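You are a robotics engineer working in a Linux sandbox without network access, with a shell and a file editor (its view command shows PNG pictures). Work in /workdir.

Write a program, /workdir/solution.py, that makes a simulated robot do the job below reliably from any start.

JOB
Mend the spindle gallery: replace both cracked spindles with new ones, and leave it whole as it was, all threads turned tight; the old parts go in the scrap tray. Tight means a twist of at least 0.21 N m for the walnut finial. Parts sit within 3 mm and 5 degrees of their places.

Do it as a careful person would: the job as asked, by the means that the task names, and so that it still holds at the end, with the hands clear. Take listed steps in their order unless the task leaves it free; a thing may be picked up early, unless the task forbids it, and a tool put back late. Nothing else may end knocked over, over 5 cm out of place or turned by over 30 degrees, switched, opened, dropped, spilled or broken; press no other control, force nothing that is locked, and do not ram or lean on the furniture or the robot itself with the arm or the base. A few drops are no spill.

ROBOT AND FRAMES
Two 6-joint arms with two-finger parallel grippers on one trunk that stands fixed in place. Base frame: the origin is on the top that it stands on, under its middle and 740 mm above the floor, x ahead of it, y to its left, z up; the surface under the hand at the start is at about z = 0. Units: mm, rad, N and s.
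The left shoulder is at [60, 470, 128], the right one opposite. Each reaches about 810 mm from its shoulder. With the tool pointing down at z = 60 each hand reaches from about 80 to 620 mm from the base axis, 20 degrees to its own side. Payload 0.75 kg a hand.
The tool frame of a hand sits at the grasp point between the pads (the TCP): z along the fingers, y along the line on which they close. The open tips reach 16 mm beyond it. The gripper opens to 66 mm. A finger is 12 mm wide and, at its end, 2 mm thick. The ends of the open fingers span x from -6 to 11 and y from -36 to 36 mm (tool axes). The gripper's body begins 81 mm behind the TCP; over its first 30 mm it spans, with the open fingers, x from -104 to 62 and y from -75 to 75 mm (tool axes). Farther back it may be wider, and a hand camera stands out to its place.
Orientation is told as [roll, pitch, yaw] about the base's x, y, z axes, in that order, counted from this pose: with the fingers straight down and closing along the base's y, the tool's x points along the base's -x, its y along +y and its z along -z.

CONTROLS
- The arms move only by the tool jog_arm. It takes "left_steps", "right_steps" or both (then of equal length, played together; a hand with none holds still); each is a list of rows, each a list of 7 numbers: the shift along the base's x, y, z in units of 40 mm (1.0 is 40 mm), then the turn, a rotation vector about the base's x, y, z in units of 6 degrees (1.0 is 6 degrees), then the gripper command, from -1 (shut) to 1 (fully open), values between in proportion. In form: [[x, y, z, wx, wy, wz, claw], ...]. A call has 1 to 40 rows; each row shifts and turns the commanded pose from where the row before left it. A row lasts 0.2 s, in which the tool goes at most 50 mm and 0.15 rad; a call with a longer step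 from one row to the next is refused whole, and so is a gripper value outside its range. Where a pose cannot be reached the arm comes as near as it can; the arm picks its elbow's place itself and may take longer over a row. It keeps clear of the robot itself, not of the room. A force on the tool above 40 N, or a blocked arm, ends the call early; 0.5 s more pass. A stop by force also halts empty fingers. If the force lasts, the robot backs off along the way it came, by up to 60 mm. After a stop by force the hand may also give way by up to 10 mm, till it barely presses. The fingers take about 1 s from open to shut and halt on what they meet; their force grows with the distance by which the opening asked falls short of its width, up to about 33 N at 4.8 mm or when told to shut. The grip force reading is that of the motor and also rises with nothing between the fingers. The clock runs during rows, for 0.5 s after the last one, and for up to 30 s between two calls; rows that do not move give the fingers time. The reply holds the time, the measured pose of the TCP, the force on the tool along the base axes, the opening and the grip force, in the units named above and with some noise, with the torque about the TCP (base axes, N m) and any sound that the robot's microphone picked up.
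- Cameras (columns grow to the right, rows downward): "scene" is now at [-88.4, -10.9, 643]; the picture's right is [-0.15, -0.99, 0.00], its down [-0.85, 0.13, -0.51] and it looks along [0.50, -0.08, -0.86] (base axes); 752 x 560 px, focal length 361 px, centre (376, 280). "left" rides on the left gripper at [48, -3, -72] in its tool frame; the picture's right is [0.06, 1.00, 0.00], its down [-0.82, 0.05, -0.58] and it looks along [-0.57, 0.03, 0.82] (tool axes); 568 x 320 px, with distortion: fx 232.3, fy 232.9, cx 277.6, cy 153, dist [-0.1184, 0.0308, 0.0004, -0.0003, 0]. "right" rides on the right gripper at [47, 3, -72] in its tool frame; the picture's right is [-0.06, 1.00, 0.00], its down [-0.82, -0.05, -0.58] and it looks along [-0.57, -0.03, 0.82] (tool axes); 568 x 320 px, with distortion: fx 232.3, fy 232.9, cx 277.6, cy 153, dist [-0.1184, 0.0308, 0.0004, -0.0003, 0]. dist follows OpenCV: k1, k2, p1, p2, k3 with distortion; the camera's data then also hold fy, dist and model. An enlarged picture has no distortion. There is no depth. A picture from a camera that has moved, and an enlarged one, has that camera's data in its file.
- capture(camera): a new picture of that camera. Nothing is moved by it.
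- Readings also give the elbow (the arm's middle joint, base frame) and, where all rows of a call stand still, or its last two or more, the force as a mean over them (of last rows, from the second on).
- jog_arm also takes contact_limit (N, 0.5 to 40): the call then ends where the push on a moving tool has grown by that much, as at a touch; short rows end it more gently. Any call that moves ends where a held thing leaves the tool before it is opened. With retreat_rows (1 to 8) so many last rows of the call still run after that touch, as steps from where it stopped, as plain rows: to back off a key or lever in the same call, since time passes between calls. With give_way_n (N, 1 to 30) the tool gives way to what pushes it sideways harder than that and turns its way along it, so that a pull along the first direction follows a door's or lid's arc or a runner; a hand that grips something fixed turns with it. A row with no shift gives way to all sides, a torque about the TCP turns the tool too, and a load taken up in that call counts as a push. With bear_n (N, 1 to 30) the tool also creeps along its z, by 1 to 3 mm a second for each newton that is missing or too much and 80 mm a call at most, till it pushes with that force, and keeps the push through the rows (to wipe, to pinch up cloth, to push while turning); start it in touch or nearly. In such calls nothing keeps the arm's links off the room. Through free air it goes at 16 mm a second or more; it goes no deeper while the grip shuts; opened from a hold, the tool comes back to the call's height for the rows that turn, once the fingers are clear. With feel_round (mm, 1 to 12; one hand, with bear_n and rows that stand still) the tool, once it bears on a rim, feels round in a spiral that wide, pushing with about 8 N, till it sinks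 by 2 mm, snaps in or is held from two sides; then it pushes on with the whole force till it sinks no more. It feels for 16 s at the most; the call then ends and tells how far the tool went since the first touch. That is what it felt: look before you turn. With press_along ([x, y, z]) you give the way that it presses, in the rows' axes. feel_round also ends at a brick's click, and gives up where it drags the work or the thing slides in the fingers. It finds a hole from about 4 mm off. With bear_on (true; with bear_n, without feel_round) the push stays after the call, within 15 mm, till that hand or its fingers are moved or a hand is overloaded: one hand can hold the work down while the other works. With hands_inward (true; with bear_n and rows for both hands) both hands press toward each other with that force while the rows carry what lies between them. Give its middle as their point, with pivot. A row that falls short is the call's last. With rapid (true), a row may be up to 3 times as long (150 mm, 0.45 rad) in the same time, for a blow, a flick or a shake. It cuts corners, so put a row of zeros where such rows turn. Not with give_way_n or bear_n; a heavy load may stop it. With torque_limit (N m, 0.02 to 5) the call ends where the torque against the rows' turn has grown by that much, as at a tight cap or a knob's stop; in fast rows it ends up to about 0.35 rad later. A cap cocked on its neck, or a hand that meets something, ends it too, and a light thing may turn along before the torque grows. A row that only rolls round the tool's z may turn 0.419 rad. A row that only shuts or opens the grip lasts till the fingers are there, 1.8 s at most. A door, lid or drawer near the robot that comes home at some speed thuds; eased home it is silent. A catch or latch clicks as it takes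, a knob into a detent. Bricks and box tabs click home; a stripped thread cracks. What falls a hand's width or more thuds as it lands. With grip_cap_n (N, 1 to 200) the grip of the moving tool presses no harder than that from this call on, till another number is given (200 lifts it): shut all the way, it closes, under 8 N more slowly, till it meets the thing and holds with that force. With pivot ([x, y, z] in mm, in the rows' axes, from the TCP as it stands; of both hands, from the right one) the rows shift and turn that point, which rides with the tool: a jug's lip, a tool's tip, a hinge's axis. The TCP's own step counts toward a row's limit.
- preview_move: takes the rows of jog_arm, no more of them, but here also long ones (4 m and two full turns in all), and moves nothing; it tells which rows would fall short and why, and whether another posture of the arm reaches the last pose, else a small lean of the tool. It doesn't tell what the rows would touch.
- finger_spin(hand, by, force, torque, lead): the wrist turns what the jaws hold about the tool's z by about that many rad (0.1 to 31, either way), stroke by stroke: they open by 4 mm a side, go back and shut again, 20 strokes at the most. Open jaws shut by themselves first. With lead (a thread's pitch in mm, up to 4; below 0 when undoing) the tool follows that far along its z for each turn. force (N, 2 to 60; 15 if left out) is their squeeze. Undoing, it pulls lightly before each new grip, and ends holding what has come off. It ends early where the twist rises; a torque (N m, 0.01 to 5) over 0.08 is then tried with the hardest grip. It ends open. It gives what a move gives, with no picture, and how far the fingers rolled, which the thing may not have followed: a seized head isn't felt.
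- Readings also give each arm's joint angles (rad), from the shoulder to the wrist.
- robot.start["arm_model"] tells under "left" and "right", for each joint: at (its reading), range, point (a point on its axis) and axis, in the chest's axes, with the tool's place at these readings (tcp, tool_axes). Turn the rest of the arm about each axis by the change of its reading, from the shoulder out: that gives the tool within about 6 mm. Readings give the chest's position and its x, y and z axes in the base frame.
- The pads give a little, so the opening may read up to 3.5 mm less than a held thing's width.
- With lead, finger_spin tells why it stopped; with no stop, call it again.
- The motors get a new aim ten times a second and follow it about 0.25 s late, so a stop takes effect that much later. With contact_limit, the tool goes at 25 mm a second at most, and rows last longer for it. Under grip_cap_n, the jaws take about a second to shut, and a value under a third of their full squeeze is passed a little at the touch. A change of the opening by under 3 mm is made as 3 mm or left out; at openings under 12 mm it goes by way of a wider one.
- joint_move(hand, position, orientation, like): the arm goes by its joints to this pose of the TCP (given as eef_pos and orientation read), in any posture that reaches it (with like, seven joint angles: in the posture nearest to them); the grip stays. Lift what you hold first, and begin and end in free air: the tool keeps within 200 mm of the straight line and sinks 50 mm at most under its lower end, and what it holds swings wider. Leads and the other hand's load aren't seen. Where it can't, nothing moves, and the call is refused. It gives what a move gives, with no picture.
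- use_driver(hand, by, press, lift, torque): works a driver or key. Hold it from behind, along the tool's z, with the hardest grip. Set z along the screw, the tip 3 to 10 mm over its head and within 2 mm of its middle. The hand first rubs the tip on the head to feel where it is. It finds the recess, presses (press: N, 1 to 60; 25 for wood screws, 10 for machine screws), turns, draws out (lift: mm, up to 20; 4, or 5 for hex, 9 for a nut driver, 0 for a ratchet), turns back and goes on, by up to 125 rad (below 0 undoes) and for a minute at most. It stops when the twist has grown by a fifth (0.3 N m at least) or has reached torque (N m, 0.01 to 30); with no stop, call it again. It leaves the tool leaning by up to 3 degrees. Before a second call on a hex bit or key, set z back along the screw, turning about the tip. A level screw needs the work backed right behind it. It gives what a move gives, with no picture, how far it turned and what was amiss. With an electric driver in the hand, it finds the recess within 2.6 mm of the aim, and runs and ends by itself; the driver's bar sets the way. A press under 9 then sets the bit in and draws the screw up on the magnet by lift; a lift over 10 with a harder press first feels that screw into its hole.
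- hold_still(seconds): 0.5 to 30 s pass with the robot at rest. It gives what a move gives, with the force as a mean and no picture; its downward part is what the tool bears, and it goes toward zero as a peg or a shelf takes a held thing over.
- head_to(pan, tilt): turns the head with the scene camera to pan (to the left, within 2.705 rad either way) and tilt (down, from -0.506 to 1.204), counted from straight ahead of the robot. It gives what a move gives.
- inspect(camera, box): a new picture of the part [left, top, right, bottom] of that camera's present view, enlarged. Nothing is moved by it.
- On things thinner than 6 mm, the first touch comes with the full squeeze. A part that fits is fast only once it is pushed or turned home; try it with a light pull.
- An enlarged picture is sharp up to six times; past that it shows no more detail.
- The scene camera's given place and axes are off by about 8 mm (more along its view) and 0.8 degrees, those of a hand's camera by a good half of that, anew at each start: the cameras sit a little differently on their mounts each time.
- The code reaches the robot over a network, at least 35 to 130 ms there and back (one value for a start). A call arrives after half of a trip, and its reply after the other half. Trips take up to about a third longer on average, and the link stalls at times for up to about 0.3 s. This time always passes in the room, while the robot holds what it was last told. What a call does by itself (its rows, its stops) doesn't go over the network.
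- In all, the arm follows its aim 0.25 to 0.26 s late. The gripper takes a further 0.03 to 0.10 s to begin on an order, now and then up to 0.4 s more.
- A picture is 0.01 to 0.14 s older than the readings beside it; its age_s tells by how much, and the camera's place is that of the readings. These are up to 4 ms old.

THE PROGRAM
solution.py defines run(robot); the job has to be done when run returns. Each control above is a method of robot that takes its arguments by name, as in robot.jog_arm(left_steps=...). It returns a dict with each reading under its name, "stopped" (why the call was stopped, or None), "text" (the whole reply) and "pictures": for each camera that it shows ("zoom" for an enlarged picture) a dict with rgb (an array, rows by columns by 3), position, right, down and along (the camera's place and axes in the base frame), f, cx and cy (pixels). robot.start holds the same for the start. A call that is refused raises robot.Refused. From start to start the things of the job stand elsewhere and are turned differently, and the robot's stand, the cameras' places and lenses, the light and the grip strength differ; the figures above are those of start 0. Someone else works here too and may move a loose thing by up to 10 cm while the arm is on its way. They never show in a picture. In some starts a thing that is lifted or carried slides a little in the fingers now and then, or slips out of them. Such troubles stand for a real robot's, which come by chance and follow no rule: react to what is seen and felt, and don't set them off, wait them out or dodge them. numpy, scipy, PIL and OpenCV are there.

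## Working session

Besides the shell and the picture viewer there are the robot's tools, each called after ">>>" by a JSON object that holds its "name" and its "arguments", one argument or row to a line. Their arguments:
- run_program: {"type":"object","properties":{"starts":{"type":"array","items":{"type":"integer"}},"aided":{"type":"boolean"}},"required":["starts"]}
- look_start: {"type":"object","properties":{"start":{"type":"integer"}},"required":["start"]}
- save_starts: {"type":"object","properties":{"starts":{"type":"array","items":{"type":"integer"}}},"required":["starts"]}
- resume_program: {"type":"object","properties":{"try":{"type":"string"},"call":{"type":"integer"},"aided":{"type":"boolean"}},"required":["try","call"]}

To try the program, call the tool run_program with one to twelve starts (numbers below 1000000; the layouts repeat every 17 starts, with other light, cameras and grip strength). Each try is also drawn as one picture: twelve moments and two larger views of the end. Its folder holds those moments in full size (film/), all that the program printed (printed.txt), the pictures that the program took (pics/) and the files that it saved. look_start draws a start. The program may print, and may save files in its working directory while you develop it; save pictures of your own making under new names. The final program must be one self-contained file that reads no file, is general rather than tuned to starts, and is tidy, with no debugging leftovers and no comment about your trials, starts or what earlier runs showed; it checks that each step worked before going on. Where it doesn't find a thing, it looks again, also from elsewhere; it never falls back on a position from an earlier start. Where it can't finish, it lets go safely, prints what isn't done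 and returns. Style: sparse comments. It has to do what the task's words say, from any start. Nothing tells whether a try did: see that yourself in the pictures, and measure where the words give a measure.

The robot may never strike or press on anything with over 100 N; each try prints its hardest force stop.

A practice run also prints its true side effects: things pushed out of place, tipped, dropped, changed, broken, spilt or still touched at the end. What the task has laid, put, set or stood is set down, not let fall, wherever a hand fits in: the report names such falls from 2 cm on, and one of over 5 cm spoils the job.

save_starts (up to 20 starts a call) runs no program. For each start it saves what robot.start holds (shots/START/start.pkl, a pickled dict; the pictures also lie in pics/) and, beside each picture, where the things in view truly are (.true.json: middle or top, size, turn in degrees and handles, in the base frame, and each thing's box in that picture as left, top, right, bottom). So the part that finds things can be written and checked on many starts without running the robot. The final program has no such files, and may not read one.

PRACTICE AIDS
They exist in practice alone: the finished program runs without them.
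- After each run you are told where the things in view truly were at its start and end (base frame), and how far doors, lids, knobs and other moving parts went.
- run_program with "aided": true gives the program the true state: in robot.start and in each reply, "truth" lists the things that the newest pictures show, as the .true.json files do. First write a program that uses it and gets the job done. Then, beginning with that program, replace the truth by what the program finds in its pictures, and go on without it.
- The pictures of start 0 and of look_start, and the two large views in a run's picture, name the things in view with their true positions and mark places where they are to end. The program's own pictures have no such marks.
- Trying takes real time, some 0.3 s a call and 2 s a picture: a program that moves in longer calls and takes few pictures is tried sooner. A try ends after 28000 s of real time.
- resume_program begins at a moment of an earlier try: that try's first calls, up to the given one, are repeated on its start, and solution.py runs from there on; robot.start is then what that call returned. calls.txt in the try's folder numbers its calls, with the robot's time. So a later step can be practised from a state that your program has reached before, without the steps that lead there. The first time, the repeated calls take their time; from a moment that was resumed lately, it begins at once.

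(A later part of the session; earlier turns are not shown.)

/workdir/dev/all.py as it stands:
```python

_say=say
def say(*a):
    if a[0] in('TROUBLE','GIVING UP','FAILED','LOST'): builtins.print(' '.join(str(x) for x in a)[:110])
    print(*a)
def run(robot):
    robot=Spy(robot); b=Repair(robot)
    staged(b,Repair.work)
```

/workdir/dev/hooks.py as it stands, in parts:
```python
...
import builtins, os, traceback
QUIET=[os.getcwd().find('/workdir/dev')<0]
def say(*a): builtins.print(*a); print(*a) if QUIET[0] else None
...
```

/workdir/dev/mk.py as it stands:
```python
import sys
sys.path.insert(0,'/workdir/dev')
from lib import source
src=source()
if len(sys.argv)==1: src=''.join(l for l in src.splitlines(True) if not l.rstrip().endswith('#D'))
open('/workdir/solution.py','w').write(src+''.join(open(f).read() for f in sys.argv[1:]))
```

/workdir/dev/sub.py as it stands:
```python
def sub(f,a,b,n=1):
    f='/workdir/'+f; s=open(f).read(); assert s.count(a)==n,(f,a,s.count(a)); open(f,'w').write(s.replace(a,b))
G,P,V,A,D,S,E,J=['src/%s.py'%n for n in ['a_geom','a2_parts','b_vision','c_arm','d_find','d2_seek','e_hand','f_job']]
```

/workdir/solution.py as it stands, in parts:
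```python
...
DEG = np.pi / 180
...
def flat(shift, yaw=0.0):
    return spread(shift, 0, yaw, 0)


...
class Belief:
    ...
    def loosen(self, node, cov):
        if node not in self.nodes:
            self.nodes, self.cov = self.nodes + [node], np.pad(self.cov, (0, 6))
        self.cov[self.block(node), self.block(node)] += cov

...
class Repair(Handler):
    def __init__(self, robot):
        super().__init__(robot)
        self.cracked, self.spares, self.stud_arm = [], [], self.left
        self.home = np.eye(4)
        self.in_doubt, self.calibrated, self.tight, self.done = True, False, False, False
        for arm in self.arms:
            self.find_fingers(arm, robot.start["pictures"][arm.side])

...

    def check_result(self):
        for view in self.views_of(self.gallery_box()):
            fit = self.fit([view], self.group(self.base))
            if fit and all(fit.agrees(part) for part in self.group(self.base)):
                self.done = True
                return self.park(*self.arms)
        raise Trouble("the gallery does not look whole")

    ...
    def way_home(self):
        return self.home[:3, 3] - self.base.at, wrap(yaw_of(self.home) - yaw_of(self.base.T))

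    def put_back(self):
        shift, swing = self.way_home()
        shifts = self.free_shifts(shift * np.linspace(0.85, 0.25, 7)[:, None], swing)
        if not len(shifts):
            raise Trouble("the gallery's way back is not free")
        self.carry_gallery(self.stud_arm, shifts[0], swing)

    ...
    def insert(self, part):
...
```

>>> {"name": "run_program", "arguments": {
  "starts": [6027,6028,6029,6030,6031,6032,6033,6034,6035]
}}

```text
start 6027: the program ran to its end; ended at 996 s after 499 calls; force stops 0; side effects: none; picture: runs/091_start6027/film.png
truly, at the start (base frame, mm): oak rail base middle [322.0, -37.0, 77.0], turned -50.0 degrees; oak spindle middle [241.0, 59.0, 78.0], turned -50.0 degrees; oak spindle middle [242.0, 259.0, 70.0], turned -107.0 degrees; oak spindle middle [295.0, -5.0, 78.0], turned -50.0 degrees; oak spindle middle [227.0, 212.0, 70.0], turned -107.0 degrees; oak spindle middle [376.0, -102.0, 78.0], turned -50.0 degrees; oak spindle middle [402.0, -134.0, 78.0], turned -50.0 degrees; oak handrail middle [322.0, -37.0, 135.0], turned -50.0 degrees; walnut finial middle [322.0, -37.0, 161.0], turned -50.0 degrees; cracked spindle middle [268.0, 27.0, 78.0], turned -50.0 degrees; cracked spindle middle [349.0, -70.0, 78.0], turned -50.0 degrees; scrap tray top [219.0, -316.0, 4.0], turned -123.0 degrees; spindle holder middle [300.0, 216.0, 11.0], turned -107.0 degrees; scrap tray middle [219.0, -316.0, 15.0], turned -123.0 degrees; leaflet middle [612.0, -27.0, 133.0], turned -95.0 degrees
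truly, at the end (base frame, mm): oak rail base middle [314.0, -43.0, 77.0], turned -50.0 degrees; oak spindle middle [234.0, 54.0, 78.0], turned -50.0 degrees; oak spindle middle [341.0, -76.0, 78.0], turned -68.0 degrees; oak spindle middle [288.0, -11.0, 78.0], turned -50.0 degrees; oak spindle middle [261.0, 22.0, 78.0], turned -109.0 degrees; oak spindle middle [368.0, -108.0, 78.0], turned -50.0 degrees; oak spindle middle [395.0, -140.0, 78.0], turned -50.0 degrees; oak handrail middle [314.0, -43.0, 135.0], turned -50.0 degrees; walnut finial middle [314.0, -43.0, 161.0], turned -113.0 degrees; cracked spindle middle [233.0, -293.0, 13.0], turned -123.0 degrees; cracked spindle middle [210.0, -330.0, 13.0], turned 57.0 degrees; scrap tray top [219.0, -316.0, 4.0], turned -123.0 degrees; walnut brace middle [333.0, 475.0, 18.0], turned -90.0 degrees; walnut brace middle [295.0, 475.0, 18.0], turned -90.0 degrees; walnut brace middle [371.0, 475.0, 18.0], turned -90.0 degrees; walnut brace middle [257.0, 475.0, 18.0], turned -90.0 degrees

start 6028: the program ran to its end; ended at 967 s after 474 calls; force stops 0; side effects: none; picture: runs/091_start6028/film.png
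truly, at the start (base frame, mm): oak rail base middle [278.0, -21.0, 77.0], turned -111.0 degrees; oak spindle middle [322.0, 97.0, 78.0], turned -111.0 degrees; oak spindle middle [130.0, 240.0, 70.0], turned -76.0 degrees; oak spindle middle [293.0, 18.0, 78.0], turned -111.0 degrees; oak spindle middle [142.0, 191.0, 70.0], turned -76.0 degrees; oak spindle middle [249.0, -100.0, 78.0], turned -111.0 degrees; oak spindle middle [234.0, -139.0, 78.0], turned -111.0 degrees; oak handrail middle [278.0, -21.0, 135.0], turned -111.0 degrees; walnut finial middle [278.0, -21.0, 161.0], turned -111.0 degrees; cracked spindle middle [308.0, 57.0, 78.0], turned -111.0 degrees; cracked spindle middle [264.0, -61.0, 78.0], turned -111.0 degrees; scrap tray top [194.0, -283.0, 4.0], turned -106.0 degrees; leaflet middle [502.0, 106.0, 133.0], turned -93.0 degrees; spindle holder middle [203.0, 233.0, 11.0], turned -76.0 degrees; scrap tray middle [194.0, -283.0, 15.0], turned -106.0 degrees
truly, at the end (base frame, mm): oak rail base middle [267.0, -41.0, 77.0], turned -112.0 degrees; oak spindle middle [313.0, 77.0, 78.0], turned -112.0 degrees; oak spindle middle [298.0, 38.0, 78.0], turned -73.0 degrees; oak spindle middle [283.0, -2.0, 78.0], turned -111.0 degrees; oak spindle middle [252.0, -80.0, 78.0], turned -94.0 degrees; oak spindle middle [236.0, -119.0, 78.0], turned -111.0 degrees; oak spindle middle [221.0, -158.0, 78.0], turned -111.0 degrees; oak handrail middle [267.0, -41.0, 135.0], turned -111.0 degrees; walnut finial middle [267.0, -41.0, 161.0], turned -173.0 degrees; cracked spindle middle [202.0, -257.0, 13.0], turned 75.0 degrees; cracked spindle middle [191.0, -296.0, 13.0], turned 75.0 degrees; scrap tray top [194.0, -283.0, 4.0], turned -106.0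 degrees; walnut brace middle [295.0, 575.0, 18.0], turned -90.0 degrees; walnut brace middle [333.0, 575.0, 18.0], turned -90.0 degrees; walnut brace middle [257.0, 575.0, 18.0], turned -90.0 degrees; walnut brace middle [371.0, 575.0, 18.0], turned -90.0 degrees

start 6029: the program ran to its end; ended at 978 s after 454 calls; force stops 0; side effects: none; picture: runs/091_start6029/film.png
truly, at the start (base frame, mm): oak rail base middle [193.0, -35.0, 77.0], turned -110.0 degrees; oak spindle middle [237.0, 83.0, 78.0], turned -110.0 degrees; oak spindle middle [215.0, 290.0, 70.0], turned -54.0 degrees; oak spindle middle [208.0, 4.0, 78.0], turned -110.0 degrees; oak spindle middle [244.0, 249.0, 70.0], turned -54.0 degrees; oak spindle middle [164.0, -114.0, 78.0], turned -110.0 degrees; oak spindle middle [149.0, -153.0, 78.0], turned -110.0 degrees; oak handrail middle [193.0, -35.0, 135.0], turned -110.0 degrees; walnut finial middle [193.0, -35.0, 161.0], turned -110.0 degrees; cracked spindle middle [222.0, 44.0, 78.0], turned -110.0 degrees; cracked spindle middle [178.0, -74.0, 78.0], turned -110.0 degrees; scrap tray top [283.0, -315.0, 4.0], turned -57.0 degrees; leaflet middle [550.0, 91.0, 133.0], turned -99.0 degrees; spindle holder middle [285.0, 310.0, 11.0], turned -54.0 degrees; scrap tray middle [283.0, -315.0, 15.0], turned -57.0 degrees
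truly, at the end (base frame, mm): oak rail base middle [190.0, -47.0, 77.0], turned -110.0 degrees; oak spindle middle [234.0, 71.0, 78.0], turned -110.0 degrees; oak spindle middle [175.0, -87.0, 78.0], turned -122.0 degrees; oak spindle middle [205.0, -8.0, 78.0], turned -111.0 degrees; oak spindle middle [219.0, 31.0, 78.0], turned -77.0 degrees; oak spindle middle [160.0, -126.0, 78.0], turned -111.0 degrees; oak spindle middle [146.0, -165.0, 78.0], turned -111.0 degrees; oak handrail middle [190.0, -47.0, 135.0], turned -110.0 degrees; walnut finial middle [190.0, -47.0, 161.0], turned -107.0 degrees; cracked spindle middle [296.0, -333.0, 13.0], turned 123.0 degrees; cracked spindle middle [272.0, -296.0, 13.0], turned 123.0 degrees; scrap tray top [283.0, -315.0, 4.0], turned -57.0 degrees; walnut brace middle [321.0, 575.0, 18.0], turned -90.0 degrees; spindle holder middle [285.0, 310.0, 11.0], turned -54.0 degrees; scrap tray middle [283.0, -315.0, 15.0], turned -57.0 degrees; walnut brace middle [283.0, 575.0, 18.0], turned -90.0 degrees

start 6030: the program ran to its end; ended at 951 s after 459 calls; force stops 0; side effects: none; picture: runs/091_start6030/film.png
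truly, at the start (base frame, mm): oak rail base middle [352.0, 71.0, 77.0], turned -135.0 degrees; oak spindle middle [441.0, 160.0, 78.0], turned -135.0 degrees; oak spindle middle [186.0, 379.0, 70.0], turned -123.0 degrees; oak spindle middle [381.0, 101.0, 78.0], turned -135.0 degrees; oak spindle middle [159.0, 337.0, 70.0], turned -123.0 degrees; oak spindle middle [292.0, 12.0, 78.0], turned -135.0 degrees; oak spindle middle [263.0, -18.0, 78.0], turned -135.0 degrees; oak handrail middle [352.0, 71.0, 135.0], turned -135.0 degrees; walnut finial middle [352.0, 71.0, 161.0], turned -135.0 degrees; cracked spindle middle [411.0, 130.0, 78.0], turned -135.0 degrees; cracked spindle middle [322.0, 41.0, 78.0], turned -135.0 degrees; scrap tray top [155.0, -196.0, 4.0], turned -59.0 degrees; spindle holder middle [230.0, 320.0, 11.0], turned -123.0 degrees; leaflet middle [623.0, 116.0, 133.0], turned -90.0 degrees; scrap tray middle [155.0, -196.0, 15.0], turned -59.0 degrees
truly, at the end (base frame, mm): oak rail base middle [340.0, 89.0, 77.0], turned -152.0 degrees; oak spindle middle [452.0, 147.0, 78.0], turned -153.0 degrees; oak spindle middle [303.0, 69.0, 78.0], turned -152.0 degrees; oak spindle middle [377.0, 108.0, 78.0], turned -152.0 degrees; oak spindle middle [414.0, 128.0, 78.0], turned -89.0 degrees; oak spindle middle [266.0, 50.0, 78.0], turned -152.0 degrees; oak spindle middle [229.0, 30.0, 78.0], turned -152.0 degrees; oak handrail middle [340.0, 89.0, 135.0], turned -152.0 degrees; walnut finial middle [340.0, 89.0, 161.0], turned 13.0 degrees; cracked spindle middle [173.0, -224.0, 13.0], turned -59.0 degrees; cracked spindle middle [154.0, -199.0, 13.0], turned 122.0 degrees; scrap tray top [155.0, -196.0, 4.0], turned -59.0 degrees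; walnut brace middle [333.0, 575.0, 18.0], turned -90.0 degrees; walnut brace middle [295.0, 575.0, 18.0], turned -90.0 degrees; walnut brace middle [371.0, 575.0, 18.0], turned -90.0 degrees; walnut brace middle [257.0, 575.0, 18.0], turned -90.0 degrees

start 6031: the program ran to its end; ended at 941 s after 458 calls; force stops 0; side effects: none; picture: runs/091_start6031/film.png
truly, at the start (base frame, mm): oak rail base middle [236.0, 65.0, 77.0], turned -162.0 degrees; oak spindle middle [356.0, 103.0, 78.0], turned -162.0 degrees; oak spindle middle [319.0, 358.0, 70.0], turned -107.0 degrees; oak spindle middle [276.0, 77.0, 78.0], turned -162.0 degrees; oak spindle middle [305.0, 310.0, 70.0], turned -107.0 degrees; oak spindle middle [116.0, 26.0, 78.0], turned -162.0 degrees; oak handrail middle [236.0, 65.0, 135.0], turned -162.0 degrees; walnut finial middle [236.0, 65.0, 161.0], turned -162.0 degrees; cracked spindle middle [316.0, 90.0, 78.0], turned -162.0 degrees; scrap tray top [268.0, -332.0, 4.0], turned -72.0 degrees; spindle holder middle [378.0, 314.0, 11.0], turned -107.0 degrees; leaflet middle [536.0, 1.0, 133.0], turned -98.0 degrees; scrap tray middle [268.0, -332.0, 15.0], turned -72.0 degrees; walnut brace middle [295.0, 575.0, 18.0], turned -90.0 degrees; walnut brace middle [333.0, 575.0, 18.0], turned -90.0 degrees; walnut brace middle [257.0, 575.0, 18.0], turned -90.0 degrees
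truly, at the end (base frame, mm): oak rail base middle [235.0, 68.0, 77.0], turned -163.0 degrees; oak spindle middle [355.0, 105.0, 78.0], turned -163.0 degrees; oak spindle middle [315.0, 93.0, 78.0], turned -110.0 degrees; oak spindle middle [275.0, 80.0, 78.0], turned -163.0 degrees; oak spindle middle [195.0, 55.0, 78.0], turned 160.0 degrees; oak spindle middle [155.0, 42.0, 78.0], turned -163.0 degrees; oak spindle middle [115.0, 30.0, 78.0], turned -163.0 degrees; oak handrail middle [235.0, 67.0, 135.0], turned -163.0 degrees; walnut finial middle [235.0, 68.0, 161.0], turned 122.0 degrees; cracked spindle middle [262.0, -321.0, 13.0], turned 108.0 degrees; cracked spindle middle [277.0, -358.0, 13.0], turned 108.0 degrees; scrap tray top [268.0, -332.0, 4.0], turned -72.0 degrees; scrap tray middle [268.0, -332.0, 15.0], turned -72.0 degrees; walnut brace middle [333.0, 575.0, 18.0], turned -90.0 degrees; walnut brace middle [295.0, 575.0, 18.0], turned -90.0 degrees; spindle holder middle [378.0, 314.0, 11.0], turned -107.0 degrees

start 6032: the program ran to its end; ended at 956 s after 466 calls; force stops 0; side effects: none; picture: runs/091_start6032/film.png
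truly, at the start (base frame, mm): oak rail base middle [185.0, 26.0, 77.0], turned -61.0 degrees; oak spindle middle [124.0, 136.0, 78.0], turned -61.0 degrees; oak spindle middle [230.0, 367.0, 70.0], turned -119.0 degrees; oak spindle middle [165.0, 63.0, 78.0], turned -61.0 degrees; oak spindle middle [205.0, 324.0, 70.0], turned -119.0 degrees; oak spindle middle [226.0, -47.0, 78.0], turned -61.0 degrees; oak spindle middle [247.0, -84.0, 78.0], turned -61.0 degrees; oak handrail middle [185.0, 26.0, 135.0], turned -61.0 degrees; walnut finial middle [185.0, 26.0, 161.0], turned -61.0 degrees; cracked spindle middle [145.0, 100.0, 78.0], turned -61.0 degrees; cracked spindle middle [206.0, -10.0, 78.0], turned -61.0 degrees; scrap tray top [303.0, -334.0, 4.0], turned -98.0 degrees; spindle holder middle [278.0, 312.0, 11.0], turned -119.0 degrees; scrap tray middle [303.0, -334.0, 15.0], turned -98.0 degrees; leaflet middle [560.0, -13.0, 133.0], turned -79.0 degrees
truly, at the end (base frame, mm): oak rail base middle [182.0, 45.0, 77.0], turned -63.0 degrees; oak spindle middle [125.0, 158.0, 78.0], turned -63.0 degrees; oak spindle middle [144.0, 120.0, 78.0], turned 73.0 degrees; oak spindle middle [163.0, 83.0, 78.0], turned -63.0 degrees; oak spindle middle [201.0, 8.0, 78.0], turned 167.0 degrees; oak spindle middle [220.0, -30.0, 78.0], turned -63.0 degrees; oak spindle middle [239.0, -67.0, 78.0], turned -63.0 degrees; oak handrail middle [182.0, 45.0, 135.0], turned -63.0 degrees; walnut finial middle [182.0, 45.0, 161.0], turned -8.0 degrees; cracked spindle middle [301.0, -349.0, 13.0], turned -98.0 degrees; cracked spindle middle [304.0, -311.0, 13.0], turned -98.0 degrees; scrap tray top [303.0, -334.0, 4.0], turned -98.0 degrees; scrap tray middle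 [303.0, -334.0, 15.0], turned -98.0 degrees; spindle holder middle [278.0, 312.0, 11.0], turned -120.0 degrees; walnut brace middle [333.0, 575.0, 18.0], turned -90.0 degrees; walnut brace middle [295.0, 575.0, 18.0], turned -90.0 degrees

start 6033: the program ran to its end; ended at 1083 s after 547 calls; force stops 0; side effects: none; picture: runs/091_start6033/film.png
truly, at the start (base frame, mm): oak rail base middle [418.0, 9.0, 77.0], turned -71.0 degrees; oak spindle middle [377.0, 129.0, 78.0], turned -71.0 degrees; oak spindle middle [186.0, 267.0, 70.0], turned -62.0 degrees; oak spindle middle [404.0, 49.0, 78.0], turned -71.0 degrees; oak spindle middle [209.0, 222.0, 70.0], turned -62.0 degrees; oak spindle middle [445.0, -70.0, 78.0], turned -71.0 degrees; oak spindle middle [459.0, -110.0, 78.0], turned -71.0 degrees; oak handrail middle [418.0, 9.0, 135.0], turned -71.0 degrees; walnut finial middle [418.0, 9.0, 161.0], turned -71.0 degrees; cracked spindle middle [391.0, 89.0, 78.0], turned -71.0 degrees; cracked spindle middle [431.0, -30.0, 78.0], turned -71.0 degrees; scrap tray top [349.0, -312.0, 4.0], turned -76.0 degrees; spindle holder middle [259.0, 277.0, 11.0], turned -62.0 degrees; scrap tray middle [349.0, -312.0, 15.0], turned -76.0 degrees; leaflet middle [632.0, 58.0, 133.0], turned -89.0 degrees
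truly, at the end (base frame, mm): oak rail base middle [404.0, 21.0, 77.0], turned -73.0 degrees; oak spindle middle [368.0, 142.0, 78.0], turned -73.0 degrees; oak spindle middle [380.0, 101.0, 78.0], turned -66.0 degrees; oak spindle middle [392.0, 61.0, 78.0], turned -73.0 degrees; oak spindle middle [416.0, -19.0, 78.0], turned 49.0 degrees; oak spindle middle [428.0, -60.0, 78.0], turned -73.0 degrees; oak spindle middle [440.0, -100.0, 78.0], turned -73.0 degrees; oak handrail middle [404.0, 21.0, 135.0], turned -73.0 degrees; walnut finial middle [404.0, 21.0, 161.0], turned 90.0 degrees; cracked spindle middle [343.0, -295.0, 13.0], turned 105.0 degrees; cracked spindle middle [352.0, -329.0, 13.0], turned 104.0 degrees; scrap tray top [349.0, -312.0, 4.0], turned -76.0 degrees; walnut brace middle [333.0, 575.0, 18.0], turned -90.0 degrees; walnut brace middle [295.0, 575.0, 18.0], turned -90.0 degrees; scrap tray middle [349.0, -312.0, 15.0], turned -76.0 degrees; walnut brace middle [371.0, 575.0, 18.0], turned -90.0 degrees

start 6034: the program ran to its end; ended at 1011 s after 495 calls; force stops 0; side effects: none; picture: runs/091_start6034/film.png
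truly, at the start (base frame, mm): oak rail base middle [198.0, 6.0, 77.0], turned -62.0 degrees; oak spindle middle [138.0, 117.0, 78.0], turned -62.0 degrees; oak spindle middle [248.0, 274.0, 70.0], turned -98.0 degrees; oak spindle middle [178.0, 43.0, 78.0], turned -62.0 degrees; oak spindle middle [241.0, 225.0, 70.0], turned -98.0 degrees; oak spindle middle [237.0, -68.0, 78.0], turned -62.0 degrees; oak spindle middle [257.0, -105.0, 78.0], turned -62.0 degrees; oak handrail middle [198.0, 6.0, 135.0], turned -62.0 degrees; walnut finial middle [198.0, 6.0, 161.0], turned -62.0 degrees; cracked spindle middle [158.0, 80.0, 78.0], turned -62.0 degrees; cracked spindle middle [218.0, -31.0, 78.0], turned -62.0 degrees; scrap tray top [221.0, -312.0, 4.0], turned -113.0 degrees; spindle holder middle [313.0, 240.0, 11.0], turned -98.0 degrees; scrap tray middle [221.0, -312.0, 15.0], turned -113.0 degrees; leaflet middle [579.0, -8.0, 133.0], turned -88.0 degrees
truly, at the end (base frame, mm): oak rail base middle [191.0, 31.0, 77.0], turned -60.0 degrees; oak spindle middle [128.0, 139.0, 78.0], turned -60.0 degrees; oak spindle middle [212.0, -6.0, 78.0], turned -163.0 degrees; oak spindle middle [170.0, 67.0, 78.0], turned -60.0 degrees; oak spindle middle [149.0, 103.0, 78.0], turned 88.0 degrees; oak spindle middle [233.0, -42.0, 78.0], turned -60.0 degrees; oak spindle middle [255.0, -79.0, 78.0], turned -60.0 degrees; oak handrail middle [191.0, 30.0, 135.0], turned -60.0 degrees; walnut finial middle [191.0, 31.0, 161.0], turned -89.0 degrees; cracked spindle middle [213.0, -333.0, 13.0], turned -113.0 degrees; cracked spindle middle [224.0, -299.0, 13.0], turned -113.0 degrees; scrap tray top [221.0, -312.0, 4.0], turned -113.0 degrees; walnut brace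 middle [333.0, 575.0, 18.0], turned -90.0 degrees; walnut brace middle [295.0, 575.0, 18.0], turned -90.0 degrees; walnut brace middle [371.0, 575.0, 18.0], turned -90.0 degrees; walnut brace middle [257.0, 575.0, 18.0], turned -90.0 degrees

start 6035: the program ran to its end; ended at 921 s after 447 calls; force stops 0; side effects: none; picture: runs/091_start6035/film.png
truly, at the start (base frame, mm): oak rail base middle [258.0, -34.0, 77.0], turned -51.0 degrees; oak spindle middle [178.0, 64.0, 78.0], turned -51.0 degrees; oak spindle middle [205.0, 232.0, 70.0], turned -90.0 degrees; oak spindle middle [231.0, -1.0, 78.0], turned -51.0 degrees; oak spindle middle [205.0, 182.0, 70.0], turned -90.0 degrees; oak spindle middle [311.0, -99.0, 78.0], turned -51.0 degrees; oak spindle middle [337.0, -131.0, 78.0], turned -51.0 degrees; oak handrail middle [258.0, -34.0, 135.0], turned -51.0 degrees; walnut finial middle [258.0, -34.0, 161.0], turned -51.0 degrees; cracked spindle middle [205.0, 31.0, 78.0], turned -51.0 degrees; cracked spindle middle [284.0, -66.0, 78.0], turned -51.0 degrees; scrap tray top [319.0, -339.0, 4.0], turned -102.0 degrees; spindle holder middle [274.0, 207.0, 11.0], turned -90.0 degrees; scrap tray middle [319.0, -339.0, 15.0], turned -102.0 degrees; leaflet middle [571.0, 58.0, 133.0], turned -106.0 degrees
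truly, at the end (base frame, mm): oak rail base middle [248.0, -42.0, 77.0], turned -48.0 degrees; oak spindle middle [165.0, 52.0, 78.0], turned -48.0 degrees; oak spindle middle [276.0, -74.0, 78.0], turned -75.0 degrees; oak spindle middle [221.0, -11.0, 78.0], turned -48.0 degrees; oak spindle middle [193.0, 21.0, 78.0], turned -102.0 degrees; oak spindle middle [304.0, -105.0, 78.0], turned -49.0 degrees; oak spindle middle [332.0, -137.0, 78.0], turned -48.0 degrees; oak handrail middle [249.0, -42.0, 135.0], turned -49.0 degrees; walnut finial middle [248.0, -42.0, 161.0], turned -21.0 degrees; cracked spindle middle [325.0, -317.0, 13.0], turned -101.0 degrees; cracked spindle middle [316.0, -355.0, 13.0], turned 78.0 degrees; scrap tray top [319.0, -339.0, 4.0], turned -102.0 degrees; scrap tray middle [319.0, -339.0, 15.0], turned -102.0 degrees; walnut brace middle [333.0, 575.0, 18.0], turned -90.0 degrees; walnut brace middle [295.0, 575.0, 18.0], turned -90.0 degrees; walnut brace middle [371.0, 575.0, 18.0], turned -90.0 degrees
```

```bash
cd /workdir; grep -h "   twist\|   stroke\|STEP\|   pull\|   turned\|carried\|lower\|   home" runs/091_start6030/log.txt | cut -c1-110 | awk '/twist/{n++; if(n>3) next} {print}'
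```

```text
STEP take_stock 0
STEP survey 5
STEP calibrate 7
STEP unscrew 14
   stroke 0.19 [350.88  67.32  -0.  ] 45.0 [ 0.03  0.02 -0.07] -0.99
   stroke 1.31 [350.23  67.32  -0.  ] 45.2 [ 0.03 -0.15 -0.05] -2.85
   stroke 2.43 [349.8   67.59  -0.  ] 45.4 [ 0.19  0.04 -0.06] -2.84
   stroke 3.55 [349.53  68.27  -0.  ] 45.2 [ 0.11  0.13 -0.02] -2.84
   stroke 4.62 [348.56  68.46  -0.  ] 45.1 [ 0.06 -0.2  -0.04] -2.84
   stroke 5.73 [348.45  69.03  -0.  ] 44.9 [-0.01 -0.12 -0.05] -2.84
   stroke 6.84 [348.3   68.63  -0.  ] 44.9 [-0.11 -0.29 -0.05] -2.84
   stroke 7.97 [348.41  69.17  -0.  ] 44.9 [-0.14 -0.15 -0.03] -2.84
   pull True 13.5 [349.08  69.2    0.16] 0.2
STEP set_finial_aside 97
STEP take_rail 110
STEP put_aside 122
STEP find_cracked 135
STEP pull 137
STEP pass_on 148
STEP scrap 162
STEP pull 171
STEP pass_on 182
STEP scrap 198
STEP take_spare 207
STEP insert 218
   lower spindle 10.0 0 [-0.23  0.28 13.5 ] [ 0.16 -0.3   4.14] tilt 0.1
   home spindle [-0.2  -0.33 -0.16] 0.20337060623999192
STEP take_spare 255
STEP insert 265
   lower spindle 10.0 0 [-0.55 -0.15 12.36] [0.47 0.11 4.83] tilt 0.0
   home spindle [ 0.14  0.16 -0.23] 0.18657960822790837
STEP take_rail 290
STEP seat_rail 302
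   lower handrail 28.0 0 [ 0.38 -0.32 31.53] [ 0.17 -0.07 21.62] tilt 0.1
   lower handrail 10.0 0 [ 0.11 -0.12 12.82] [-0.14  0.89  0.44] tilt 0.4
   home handrail [ 0.29 -0.34  0.23] 0.12318633050957539
STEP pick_up 331
STEP start_thread 343
   lower finial 10.0 0 [ 0.2   0.   11.18] [-0.24  1.06  5.68] tilt 0.4
   turned True 0 [-0.98  0.29  5.  ] 2.85
STEP screw_down 359
   stroke 4.82 [349.04  72.04  -0.  ] 44.7 [0.32 0.16 0.1 ] 2.84
   stroke 3.66 [348.19  72.75  -0.  ] 44.2 [-0.1  -0.23  0.  ] 2.85
   stroke 2.43 [346.25  75.35  -0.  ] 42.9 [-0.09 -0.33  0.04] 2.85
   stroke 1.32 [347.2   77.29  -0.  ] 35.9 [ 0.09 -0.36  0.03] 2.84
   stroke 0.60 [346.49  78.32  -0.  ] 34.8 [ 0.02 -0.05  0.06] 0.85
   stroke -0.12 [343.73  82.89  -0.  ] 32.7 [ 0.14 -0.06  0.06] 0.84
   stroke -0.57 [341.49  85.28  -0.  ] 31.3 [ 0.1  -0.03 -0.17] -0.58
   twist 0.01 [0.1  0.28 0.28] 31.7
   twist 0.05 [0.01 0.18 0.25] 31.7
   twist 0.09 [-0.1  -0.07  0.27] 31.7
STEP check_result 456
```

```bash
cd /workdir; cat > /tmp/e2.py <<'EOF'
import sys; sys.path.insert(0,'/workdir/dev')
from sub import *
sub(J,'''    def check_result(self):
        for view''','''    def check_result(self):
        self.belief.loosen(self.base, flat(2, 2))
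        for view''')
sub(J,'''                self.done = True
''','''                self.done = not self.astray()
''')
sub(J,'''    def put_back(self):''','''    def astray(self):
        shift, swing = self.way_home()
        return np.linalg.norm(shift) > 30 or abs(swing) > 15 * DEG

    def put_back(self):''')
sub(J,'''            shift, swing = self.way_home()
            return (self.put_back if np.linalg.norm(shift) > 30 or abs(swing) > 15 * DEG else self.check_result),
''','''            return (self.put_back if self.astray() else self.check_result),
''')
EOF
python3 /tmp/e2.py; cat > /tmp/chk.sh <<'EOF'
#!/bin/bash
cd /workdir
for d in runs/$1_start*; do echo "$(basename $d) $(grep -h "   pull\|   turned\|located\|LOST\|carried\|TROUBLE" $d/log.txt | tr -s ' ' | cut -c1-60 | tr '\n' '|') tw $(grep -c "   twist" $d/log.txt) att $(grep -h '   lower' $d/log.txt | awk '{print $4}' | sort -n | tail -1)"; done
EOF
chmod +x /tmp/chk.sh; /tmp/chk.sh 091; python3 dev/mk.py dev/hooks.py dev/all.py; python3 -m py_compile solution.py; rm -f runs/09[01]_start*/look_*.pkl
```

```text
091_start6027  pull True 15.9 [318.96 -39.25 -0.02] 0.1| turned True 0 [ 0.03 -1.49 4.72] 2.84| tw 22 att 0
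091_start6028  pull True 13.1 [271.92 -36.55 -0.16] 0.2| turned True 0 [ 0.03 -0.47 5.07] 2.85| tw 6 att 1
091_start6029  pull True 14.3 [183.7 -39.66 0.06] 0.1| turned True 0 [1.96 0.05 9.1 ] 2.84| pull True 15.4 [185.98 -41.92 0.13] 0.1| turned True 1 [ 0.29 -5.29 2.38] 2.85| pull True 12.4 [186.15 -42.51 12.41] 0.3| tw 8 att 1
091_start6030  pull True 13.5 [349.08 69.2 0.16] 0.2| turned True 0 [-0.98 0.29 5. ] 2.85| tw 6 att 0
091_start6031  pull True 14.2 [239.16 65.78 -0.01] 0.1| turned True 0 [-0.65 0.41 5.42] 2.84| tw 18 att 0
091_start6032  pull True 14.3 [184.22 32.2 -0.05] 0.0| turned True 0 [-1.56 1.86 5.41] 2.85| tw 7 att 0
091_start6033  carried [-45. 65. 0.] [373.28 71.66 -0. ] -71.1482042389356| pull True 12.5 [368.47 80.15 -0.08] 0.0| turned True 0 [-0.84 0.54 4.86] 2.84| carried [ 41.48 -67.75 -0. ] [405.78 18.22 0. ] -72.5489897| tw 15 att 1
091_start6034  pull True 14.3 [192.31 24.03 -0.18] 0.0| turned True 0 [-0.52 0.52 5.67] 2.84| tw 16 att 0
091_start6035  pull True 15.1 [250.14 -42.27 0.15] 0.1| turned True 0 [ 0.08 -1.21 5.13] 2.84| tw 8 att 0
```

>>> {"name": "run_program", "arguments": {
  "starts": [6036,6037,6038,6039,6040,6041,6042,6043,6047]
}}

```text
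start 6036: the program ran to its end; ended at 1063 s after 517 calls; force stops 0; side effects: none; picture: runs/092_start6036/film.png
truly, at the start (base frame, mm): oak rail base middle [323.0, -38.0, 77.0], turned -128.0 degrees; oak spindle middle [401.0, 62.0, 78.0], turned -128.0 degrees; oak spindle middle [280.0, 292.0, 70.0], turned -99.0 degrees; oak spindle middle [349.0, -5.0, 78.0], turned -128.0 degrees; oak spindle middle [272.0, 243.0, 70.0], turned -99.0 degrees; oak spindle middle [271.0, -104.0, 78.0], turned -128.0 degrees; oak spindle middle [245.0, -137.0, 78.0], turned -128.0 degrees; oak handrail middle [323.0, -38.0, 135.0], turned -128.0 degrees; walnut finial middle [323.0, -38.0, 161.0], turned -128.0 degrees; cracked spindle middle [375.0, 29.0, 78.0], turned -128.0 degrees; cracked spindle middle [297.0, -71.0, 78.0], turned -128.0 degrees; scrap tray top [300.0, -309.0, 4.0], turned -120.0 degrees; spindle holder middle [344.0, 256.0, 11.0], turned -99.0 degrees; scrap tray middle [300.0, -309.0, 15.0], turned -120.0 degrees; leaflet middle [621.0, -6.0, 133.0], turned -88.0 degrees
truly, at the end (base frame, mm): oak rail base middle [320.0, -36.0, 77.0], turned -129.0 degrees; oak spindle middle [400.0, 61.0, 78.0], turned -130.0 degrees; oak spindle middle [373.0, 28.0, 78.0], turned -150.0 degrees; oak spindle middle [346.0, -4.0, 78.0], turned -130.0 degrees; oak spindle middle [293.0, -69.0, 78.0], turned -151.0 degrees; oak spindle middle [266.0, -101.0, 78.0], turned -129.0 degrees; oak spindle middle [240.0, -134.0, 78.0], turned -129.0 degrees; oak handrail middle [320.0, -36.0, 135.0], turned -130.0 degrees; walnut finial middle [320.0, -36.0, 161.0], turned 151.0 degrees; cracked spindle middle [317.0, -283.0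, 13.0], turned 60.0 degrees; cracked spindle middle [290.0, -327.0, 13.0], turned 60.0 degrees; scrap tray top [298.0, -313.0, 4.0], turned -120.0 degrees; walnut brace middle [333.0, 575.0, 18.0], turned -90.0 degrees; walnut brace middle [295.0, 575.0, 18.0], turned -90.0 degrees; walnut brace middle [371.0, 575.0, 18.0], turned -90.0 degrees; scrap tray middle [298.0, -313.0, 15.0], turned -120.0 degrees

start 6037: the program ran to its end; ended at 964 s after 453 calls; force stops 0; side effects: none; picture: runs/092_start6037/film.png
truly, at the start (base frame, mm): oak rail base middle [260.0, 6.0, 77.0], turned -104.0 degrees; oak spindle middle [291.0, 128.0, 78.0], turned -104.0 degrees; oak spindle middle [188.0, 293.0, 70.0], turned -64.0 degrees; oak spindle middle [270.0, 47.0, 78.0], turned -104.0 degrees; oak spindle middle [209.0, 248.0, 70.0], turned -64.0 degrees; oak spindle middle [240.0, -76.0, 78.0], turned -104.0 degrees; oak spindle middle [230.0, -117.0, 78.0], turned -104.0 degrees; oak handrail middle [260.0, 6.0, 135.0], turned -104.0 degrees; walnut finial middle [260.0, 6.0, 161.0], turned -104.0 degrees; cracked spindle middle [280.0, 87.0, 78.0], turned -104.0 degrees; cracked spindle middle [250.0, -35.0, 78.0], turned -104.0 degrees; scrap tray top [202.0, -301.0, 4.0], turned -97.0 degrees; leaflet middle [538.0, -33.0, 133.0], turned -81.0 degrees; spindle holder middle [261.0, 300.0, 11.0], turned -64.0 degrees; scrap tray middle [202.0, -301.0, 15.0], turned -97.0 degrees
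truly, at the end (base frame, mm): oak rail base middle [263.0, 6.0, 77.0], turned -106.0 degrees; oak spindle middle [297.0, 127.0, 78.0], turned -106.0 degrees; oak spindle middle [251.0, -35.0, 78.0], turned -83.0 degrees; oak spindle middle [274.0, 46.0, 78.0], turned -106.0 degrees; oak spindle middle [285.0, 86.0, 78.0], turned -72.0 degrees; oak spindle middle [240.0, -75.0, 78.0], turned -106.0 degrees; oak spindle middle [229.0, -116.0, 78.0], turned -105.0 degrees; oak handrail middle [263.0, 5.0, 135.0], turned -106.0 degrees; walnut finial middle [263.0, 6.0, 161.0], turned 36.0 degrees; cracked spindle middle [202.0, -296.0, 13.0], turned 84.0 degrees; cracked spindle middle [199.0, -321.0, 13.0], turned 83.0 degrees; scrap tray top [201.0, -305.0, 4.0], turned -97.0 degrees; walnut brace middle [333.0, 575.0, 18.0], turned -90.0 degrees; walnut brace middle [295.0, 575.0, 18.0], turned -90.0 degrees; spindle holder middle [261.0, 301.0, 11.0], turned -65.0 degrees; walnut brace middle [371.0, 575.0, 18.0], turned -90.0 degrees

start 6038: the program ran to its end; ended at 1046 s after 503 calls; force stops 0; side effects: none; picture: runs/092_start6038/film.png
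truly, at the start (base frame, mm): oak rail base middle [284.0, 63.0, 77.0], turned -62.0 degrees; oak spindle middle [226.0, 174.0, 78.0], turned -62.0 degrees; oak spindle middle [134.0, 346.0, 70.0], turned -82.0 degrees; oak spindle middle [265.0, 100.0, 78.0], turned -62.0 degrees; oak spindle middle [140.0, 296.0, 70.0], turned -82.0 degrees; oak spindle middle [323.0, -12.0, 78.0], turned -62.0 degrees; oak spindle middle [343.0, -49.0, 78.0], turned -62.0 degrees; oak handrail middle [284.0, 63.0, 135.0], turned -62.0 degrees; walnut finial middle [284.0, 63.0, 161.0], turned -62.0 degrees; cracked spindle middle [245.0, 137.0, 78.0], turned -62.0 degrees; cracked spindle middle [304.0, 26.0, 78.0], turned -62.0 degrees; scrap tray top [228.0, -263.0, 4.0], turned -112.0 degrees; spindle holder middle [206.0, 330.0, 11.0], turned -82.0 degrees; leaflet middle [525.0, -5.0, 133.0], turned -88.0 degrees; scrap tray middle [228.0, -263.0, 15.0], turned -112.0 degrees
truly, at the end (base frame, mm): oak rail base middle [279.0, 74.0, 77.0], turned -65.0 degrees; oak spindle middle [225.0, 187.0, 78.0], turned -65.0 degrees; oak spindle middle [297.0, 36.0, 78.0], turned 34.0 degrees; oak spindle middle [261.0, 111.0, 78.0], turned -65.0 degrees; oak spindle middle [243.0, 149.0, 78.0], turned -81.0 degrees; oak spindle middle [315.0, -2.0, 78.0], turned -65.0 degrees; oak spindle middle [333.0, -40.0, 78.0], turned -65.0 degrees; oak handrail middle [279.0, 74.0, 135.0], turned -65.0 degrees; walnut finial middle [279.0, 74.0, 161.0], turned -22.0 degrees; cracked spindle middle [233.0, -252.0, 13.0], turned -112.0 degrees; cracked spindle middle [221.0, -283.0, 13.0], turned -112.0 degrees; scrap tray top [228.0, -263.0, 4.0], turned -112.0 degrees; spindle holder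 middle [205.0, 330.0, 11.0], turned -83.0 degrees; walnut brace middle [271.0, 625.0, 18.0], turned -90.0 degrees; scrap tray middle [228.0, -263.0, 15.0], turned -112.0 degrees; walnut brace middle [233.0, 625.0, 18.0], turned -90.0 degrees

start 6039: the program ran to its end; ended at 960 s after 458 calls; force stops 0; side effects: none; picture: runs/092_start6039/film.png
truly, at the start (base frame, mm): oak rail base middle [196.0, 45.0, 77.0], turned -78.0 degrees; oak spindle middle [170.0, 168.0, 78.0], turned -78.0 degrees; oak spindle middle [141.0, 349.0, 70.0], turned -82.0 degrees; oak spindle middle [187.0, 86.0, 78.0], turned -78.0 degrees; oak spindle middle [147.0, 299.0, 70.0], turned -82.0 degrees; oak spindle middle [214.0, -37.0, 78.0], turned -78.0 degrees; oak spindle middle [223.0, -78.0, 78.0], turned -78.0 degrees; oak handrail middle [196.0, 45.0, 135.0], turned -78.0 degrees; walnut finial middle [196.0, 45.0, 161.0], turned -78.0 degrees; cracked spindle middle [178.0, 127.0, 78.0], turned -78.0 degrees; cracked spindle middle [205.0, 4.0, 78.0], turned -78.0 degrees; scrap tray top [157.0, -280.0, 4.0], turned -128.0 degrees; spindle holder middle [212.0, 333.0, 11.0], turned -82.0 degrees; leaflet middle [451.0, 20.0, 133.0], turned -86.0 degrees; scrap tray middle [157.0, -280.0, 15.0], turned -128.0 degrees
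truly, at the end (base frame, mm): oak rail base middle [192.0, 51.0, 77.0], turned -82.0 degrees; oak spindle middle [174.0, 176.0, 78.0], turned -82.0 degrees; oak spindle middle [197.0, 9.0, 78.0], turned 71.0 degrees; oak spindle middle [186.0, 93.0, 78.0], turned -82.0 degrees; oak spindle middle [180.0, 134.0, 78.0], turned -85.0 degrees; oak spindle middle [203.0, -32.0, 78.0], turned -82.0 degrees; oak spindle middle [209.0, -74.0, 78.0], turned -82.0 degrees; oak handrail middle [191.0, 51.0, 135.0], turned -82.0 degrees; walnut finial middle [192.0, 51.0, 161.0], turned -62.0 degrees; cracked spindle middle [147.0, -290.0, 13.0], turned -128.0 degrees; cracked spindle middle [172.0, -261.0, 13.0], turned -128.0 degrees; scrap tray top [157.0, -280.0, 4.0], turned -128.0 degrees; walnut brace middle [321.0, 575.0, 18.0], turned -90.0 degrees; walnut brace middle [283.0, 575.0, 18.0], turned -90.0 degrees; walnut brace middle [245.0, 575.0, 18.0], turned -90.0 degrees; spindle holder middle [212.0, 334.0, 11.0], turned -83.0 degrees

start 6040: the program ran to its end; ended at 917 s after 447 calls; force stops 0; side effects: none; picture: runs/092_start6040/film.png
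truly, at the start (base frame, mm): oak rail base middle [353.0, 62.0, 77.0], turned -54.0 degrees; oak spindle middle [278.0, 163.0, 78.0], turned -54.0 degrees; oak spindle middle [276.0, 348.0, 70.0], turned -94.0 degrees; oak spindle middle [328.0, 96.0, 78.0], turned -54.0 degrees; oak spindle middle [273.0, 298.0, 70.0], turned -94.0 degrees; oak spindle middle [403.0, -5.0, 78.0], turned -54.0 degrees; oak spindle middle [428.0, -39.0, 78.0], turned -54.0 degrees; oak handrail middle [353.0, 62.0, 135.0], turned -54.0 degrees; walnut finial middle [353.0, 62.0, 161.0], turned -54.0 degrees; cracked spindle middle [303.0, 130.0, 78.0], turned -54.0 degrees; cracked spindle middle [378.0, 28.0, 78.0], turned -54.0 degrees; scrap tray top [218.0, -299.0, 4.0], turned -106.0 degrees; spindle holder middle [343.0, 318.0, 11.0], turned -94.0 degrees; scrap tray middle [218.0, -299.0, 15.0], turned -106.0 degrees; leaflet middle [614.0, 58.0, 133.0], turned -89.0 degrees
truly, at the end (base frame, mm): oak rail base middle [353.0, 67.0, 77.0], turned -55.0 degrees; oak spindle middle [281.0, 170.0, 78.0], turned -55.0 degrees; oak spindle middle [378.0, 33.0, 78.0], turned -159.0 degrees; oak spindle middle [329.0, 102.0, 78.0], turned -55.0 degrees; oak spindle middle [305.0, 136.0, 78.0], turned -165.0 degrees; oak spindle middle [402.0, -1.0, 78.0], turned -55.0 degrees; oak spindle middle [426.0, -36.0, 78.0], turned -55.0 degrees; oak handrail middle [353.0, 67.0, 135.0], turned -55.0 degrees; walnut finial middle [353.0, 67.0, 161.0], turned 91.0 degrees; cracked spindle middle [222.0, -283.0, 13.0], turned -106.0 degrees; cracked spindle middle [210.0, -316.0, 13.0], turned -106.0 degrees; scrap tray top [218.0, -299.0, 4.0], turned -106.0 degrees; spindle holder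 middle [343.0, 318.0, 11.0], turned -94.0 degrees; walnut brace middle [333.0, 575.0, 18.0], turned -90.0 degrees; walnut brace middle [295.0, 575.0, 18.0], turned -90.0 degrees; walnut brace middle [371.0, 575.0, 18.0], turned -90.0 degrees

start 6041: the program ran to its end; ended at 924 s after 446 calls; force stops 0; side effects: none; picture: runs/092_start6041/film.png
truly, at the start (base frame, mm): oak rail base middle [241.0, -19.0, 77.0], turned -57.0 degrees; oak spindle middle [172.0, 87.0, 78.0], turned -57.0 degrees; oak spindle middle [164.0, 265.0, 70.0], turned -67.0 degrees; oak spindle middle [218.0, 16.0, 78.0], turned -57.0 degrees; oak spindle middle [184.0, 219.0, 70.0], turned -67.0 degrees; oak spindle middle [287.0, -89.0, 78.0], turned -57.0 degrees; oak spindle middle [311.0, -124.0, 78.0], turned -57.0 degrees; oak handrail middle [241.0, -19.0, 135.0], turned -57.0 degrees; walnut finial middle [241.0, -19.0, 161.0], turned -57.0 degrees; cracked spindle middle [195.0, 51.0, 78.0], turned -57.0 degrees; cracked spindle middle [264.0, -54.0, 78.0], turned -57.0 degrees; scrap tray top [215.0, -306.0, 4.0], turned -79.0 degrees; spindle holder middle [237.0, 270.0, 11.0], turned -67.0 degrees; leaflet middle [575.0, 121.0, 133.0], turned -102.0 degrees; scrap tray middle [215.0, -306.0, 15.0], turned -79.0 degrees
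truly, at the end (base frame, mm): oak rail base middle [239.0, -21.0, 77.0], turned -57.0 degrees; oak spindle middle [170.0, 85.0, 78.0], turned -57.0 degrees; oak spindle middle [262.0, -55.0, 78.0], turned -68.0 degrees; oak spindle middle [216.0, 15.0, 78.0], turned -57.0 degrees; oak spindle middle [193.0, 50.0, 78.0], turned -176.0 degrees; oak spindle middle [285.0, -91.0, 78.0], turned -57.0 degrees; oak spindle middle [308.0, -126.0, 78.0], turned -57.0 degrees; oak handrail middle [240.0, -20.0, 135.0], turned -57.0 degrees; walnut finial middle [239.0, -21.0, 161.0], turned -72.0 degrees; cracked spindle middle [219.0, -328.0, 13.0], turned 102.0 degrees; cracked spindle middle [212.0, -289.0, 13.0], turned -79.0 degrees; scrap tray top [215.0, -306.0, 4.0], turned -79.0 degrees; walnut brace middle [333.0, 575.0, 18.0], turned -90.0 degrees; walnut brace middle [295.0, 575.0, 18.0], turned -90.0 degrees; walnut brace middle [371.0, 575.0, 18.0], turned -90.0 degrees; walnut brace middle [257.0, 575.0, 18.0], turned -90.0 degrees

start 6042: the program ran to its end; ended at 1039 s after 509 calls; force stops 0; side effects: none; picture: runs/092_start6042/film.png
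truly, at the start (base frame, mm): oak rail base middle [375.0, 41.0, 77.0], turned -120.0 degrees; oak spindle middle [437.0, 151.0, 78.0], turned -120.0 degrees; oak spindle middle [197.0, 309.0, 70.0], turned -54.0 degrees; oak spindle middle [396.0, 78.0, 78.0], turned -120.0 degrees; oak spindle middle [227.0, 269.0, 70.0], turned -54.0 degrees; oak spindle middle [333.0, -32.0, 78.0], turned -120.0 degrees; oak spindle middle [313.0, -68.0, 78.0], turned -120.0 degrees; oak handrail middle [375.0, 41.0, 135.0], turned -120.0 degrees; walnut finial middle [375.0, 41.0, 161.0], turned -120.0 degrees; cracked spindle middle [416.0, 114.0, 78.0], turned -120.0 degrees; cracked spindle middle [354.0, 5.0, 78.0], turned -120.0 degrees; scrap tray top [291.0, -245.0, 4.0], turned 53.0 degrees; spindle holder middle [268.0, 330.0, 11.0], turned -54.0 degrees; scrap tray middle [291.0, -245.0, 15.0], turned 53.0 degrees; leaflet middle [617.0, 8.0, 133.0], turned -87.0 degrees
truly, at the end (base frame, mm): oak rail base middle [352.0, 61.0, 77.0], turned -123.0 degrees; oak spindle middle [420.0, 166.0, 78.0], turned -123.0 degrees; oak spindle middle [398.0, 131.0, 78.0], turned -93.0 degrees; oak spindle middle [375.0, 96.0, 78.0], turned -123.0 degrees; oak spindle middle [329.0, 25.0, 78.0], turned -89.0 degrees; oak spindle middle [306.0, -10.0, 78.0], turned -123.0 degrees; oak spindle middle [283.0, -45.0, 78.0], turned -123.0 degrees; oak handrail middle [352.0, 60.0, 135.0], turned -123.0 degrees; walnut finial middle [352.0, 61.0, 161.0], turned -62.0 degrees; cracked spindle middle [277.0, -261.0, 13.0], turned 52.0 degrees; cracked spindle middle [297.0, -239.0, 13.0], turned -127.0 degrees; scrap tray top [291.0, -245.0, 4.0], turned 53.0 degrees; spindle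 holder middle [268.0, 330.0, 11.0], turned -54.0 degrees; walnut brace middle [333.0, 575.0, 18.0], turned -90.0 degrees; walnut brace middle [295.0, 575.0, 18.0], turned -90.0 degrees; walnut brace middle [371.0, 575.0, 18.0], turned -90.0 degrees

start 6043: the program ran to its end; ended at 932 s after 459 calls; force stops 0; side effects: none; picture: runs/092_start6043/film.png
truly, at the start (base frame, mm): oak rail base middle [305.0, 18.0, 77.0], turned -107.0 degrees; oak spindle middle [343.0, 138.0, 78.0], turned -107.0 degrees; oak spindle middle [337.0, 361.0, 70.0], turned -122.0 degrees; oak spindle middle [318.0, 58.0, 78.0], turned -107.0 degrees; oak spindle middle [311.0, 318.0, 70.0], turned -122.0 degrees; oak spindle middle [280.0, -62.0, 78.0], turned -107.0 degrees; oak spindle middle [268.0, -102.0, 78.0], turned -107.0 degrees; oak handrail middle [305.0, 18.0, 135.0], turned -107.0 degrees; walnut finial middle [305.0, 18.0, 161.0], turned -107.0 degrees; cracked spindle middle [330.0, 98.0, 78.0], turned -107.0 degrees; cracked spindle middle [293.0, -22.0, 78.0], turned -107.0 degrees; scrap tray top [317.0, -309.0, 4.0], turned -116.0 degrees; spindle holder middle [382.0, 303.0, 11.0], turned -122.0 degrees; scrap tray middle [317.0, -309.0, 15.0], turned -116.0 degrees; leaflet middle [626.0, -54.0, 133.0], turned -89.0 degrees
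truly, at the end (base frame, mm): oak rail base middle [301.0, 26.0, 77.0], turned -109.0 degrees; oak spindle middle [343.0, 145.0, 78.0], turned -109.0 degrees; oak spindle middle [287.0, -14.0, 78.0], turned -177.0 degrees; oak spindle middle [315.0, 65.0, 78.0], turned -109.0 degrees; oak spindle middle [329.0, 105.0, 78.0], turned -156.0 degrees; oak spindle middle [273.0, -53.0, 78.0], turned -109.0 degrees; oak spindle middle [259.0, -93.0, 78.0], turned -109.0 degrees; oak handrail middle [301.0, 26.0, 135.0], turned -109.0 degrees; walnut finial middle [301.0, 26.0, 161.0], turned -146.0 degrees; cracked spindle middle [324.0, -299.0, 13.0], turned 64.0 degrees; cracked spindle middle [313.0, -325.0, 13.0], turned 64.0 degrees; scrap tray top [317.0, -309.0, 4.0], turned -116.0 degrees; walnut brace middle [333.0, 575.0, 18.0], turned -90.0 degrees; walnut brace middle [295.0, 575.0, 18.0], turned -90.0 degrees; scrap tray middle [317.0, -309.0, 15.0], turned -116.0 degrees; walnut brace middle [371.0, 575.0, 18.0], turned -90.0 degrees

start 6047: the program ran to its end; ended at 946 s after 459 calls; force stops 0; side effects: none; picture: runs/092_start6047/film.png
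truly, at the start (base frame, mm): oak rail base middle [352.0, 71.0, 77.0], turned -135.0 degrees; oak spindle middle [441.0, 160.0, 78.0], turned -135.0 degrees; oak spindle middle [186.0, 379.0, 70.0], turned -123.0 degrees; oak spindle middle [381.0, 101.0, 78.0], turned -135.0 degrees; oak spindle middle [159.0, 337.0, 70.0], turned -123.0 degrees; oak spindle middle [292.0, 12.0, 78.0], turned -135.0 degrees; oak spindle middle [263.0, -18.0, 78.0], turned -135.0 degrees; oak handrail middle [352.0, 71.0, 135.0], turned -135.0 degrees; walnut finial middle [352.0, 71.0, 161.0], turned -135.0 degrees; cracked spindle middle [411.0, 130.0, 78.0], turned -135.0 degrees; cracked spindle middle [322.0, 41.0, 78.0], turned -135.0 degrees; scrap tray top [155.0, -196.0, 4.0], turned -59.0 degrees; spindle holder middle [230.0, 320.0, 11.0], turned -123.0 degrees; walnut brace middle [295.0, 575.0, 18.0], turned -90.0 degrees; walnut brace middle [333.0, 575.0, 18.0], turned -90.0 degrees; walnut brace middle [257.0, 575.0, 18.0], turned -90.0 degrees
truly, at the end (base frame, mm): oak rail base middle [336.0, 87.0, 77.0], turned -139.0 degrees; oak spindle middle [431.0, 169.0, 78.0], turned -139.0 degrees; oak spindle middle [304.0, 59.0, 78.0], turned -132.0 degrees; oak spindle middle [367.0, 114.0, 78.0], turned -139.0 degrees; oak spindle middle [399.0, 142.0, 78.0], turned -166.0 degrees; oak spindle middle [272.0, 32.0, 78.0], turned -139.0 degrees; oak spindle middle [240.0, 4.0, 78.0], turned -139.0 degrees; oak handrail middle [336.0, 87.0, 135.0], turned -139.0 degrees; walnut finial middle [336.0, 87.0, 161.0], turned -143.0 degrees; cracked spindle middle [166.0, -216.0, 13.0], turned 122.0 degrees; cracked spindle middle [129.0, -158.0, 13.0], turned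 123.0 degrees; scrap tray top [155.0, -196.0, 4.0], turned -59.0 degrees; walnut brace middle [333.0, 575.0, 18.0], turned -90.0 degrees; walnut brace middle [295.0, 575.0, 18.0], turned -90.0 degrees; walnut brace middle [371.0, 575.0, 18.0], turned -90.0 degrees; walnut brace middle [257.0, 575.0, 18.0], turned -90.0 degrees
```

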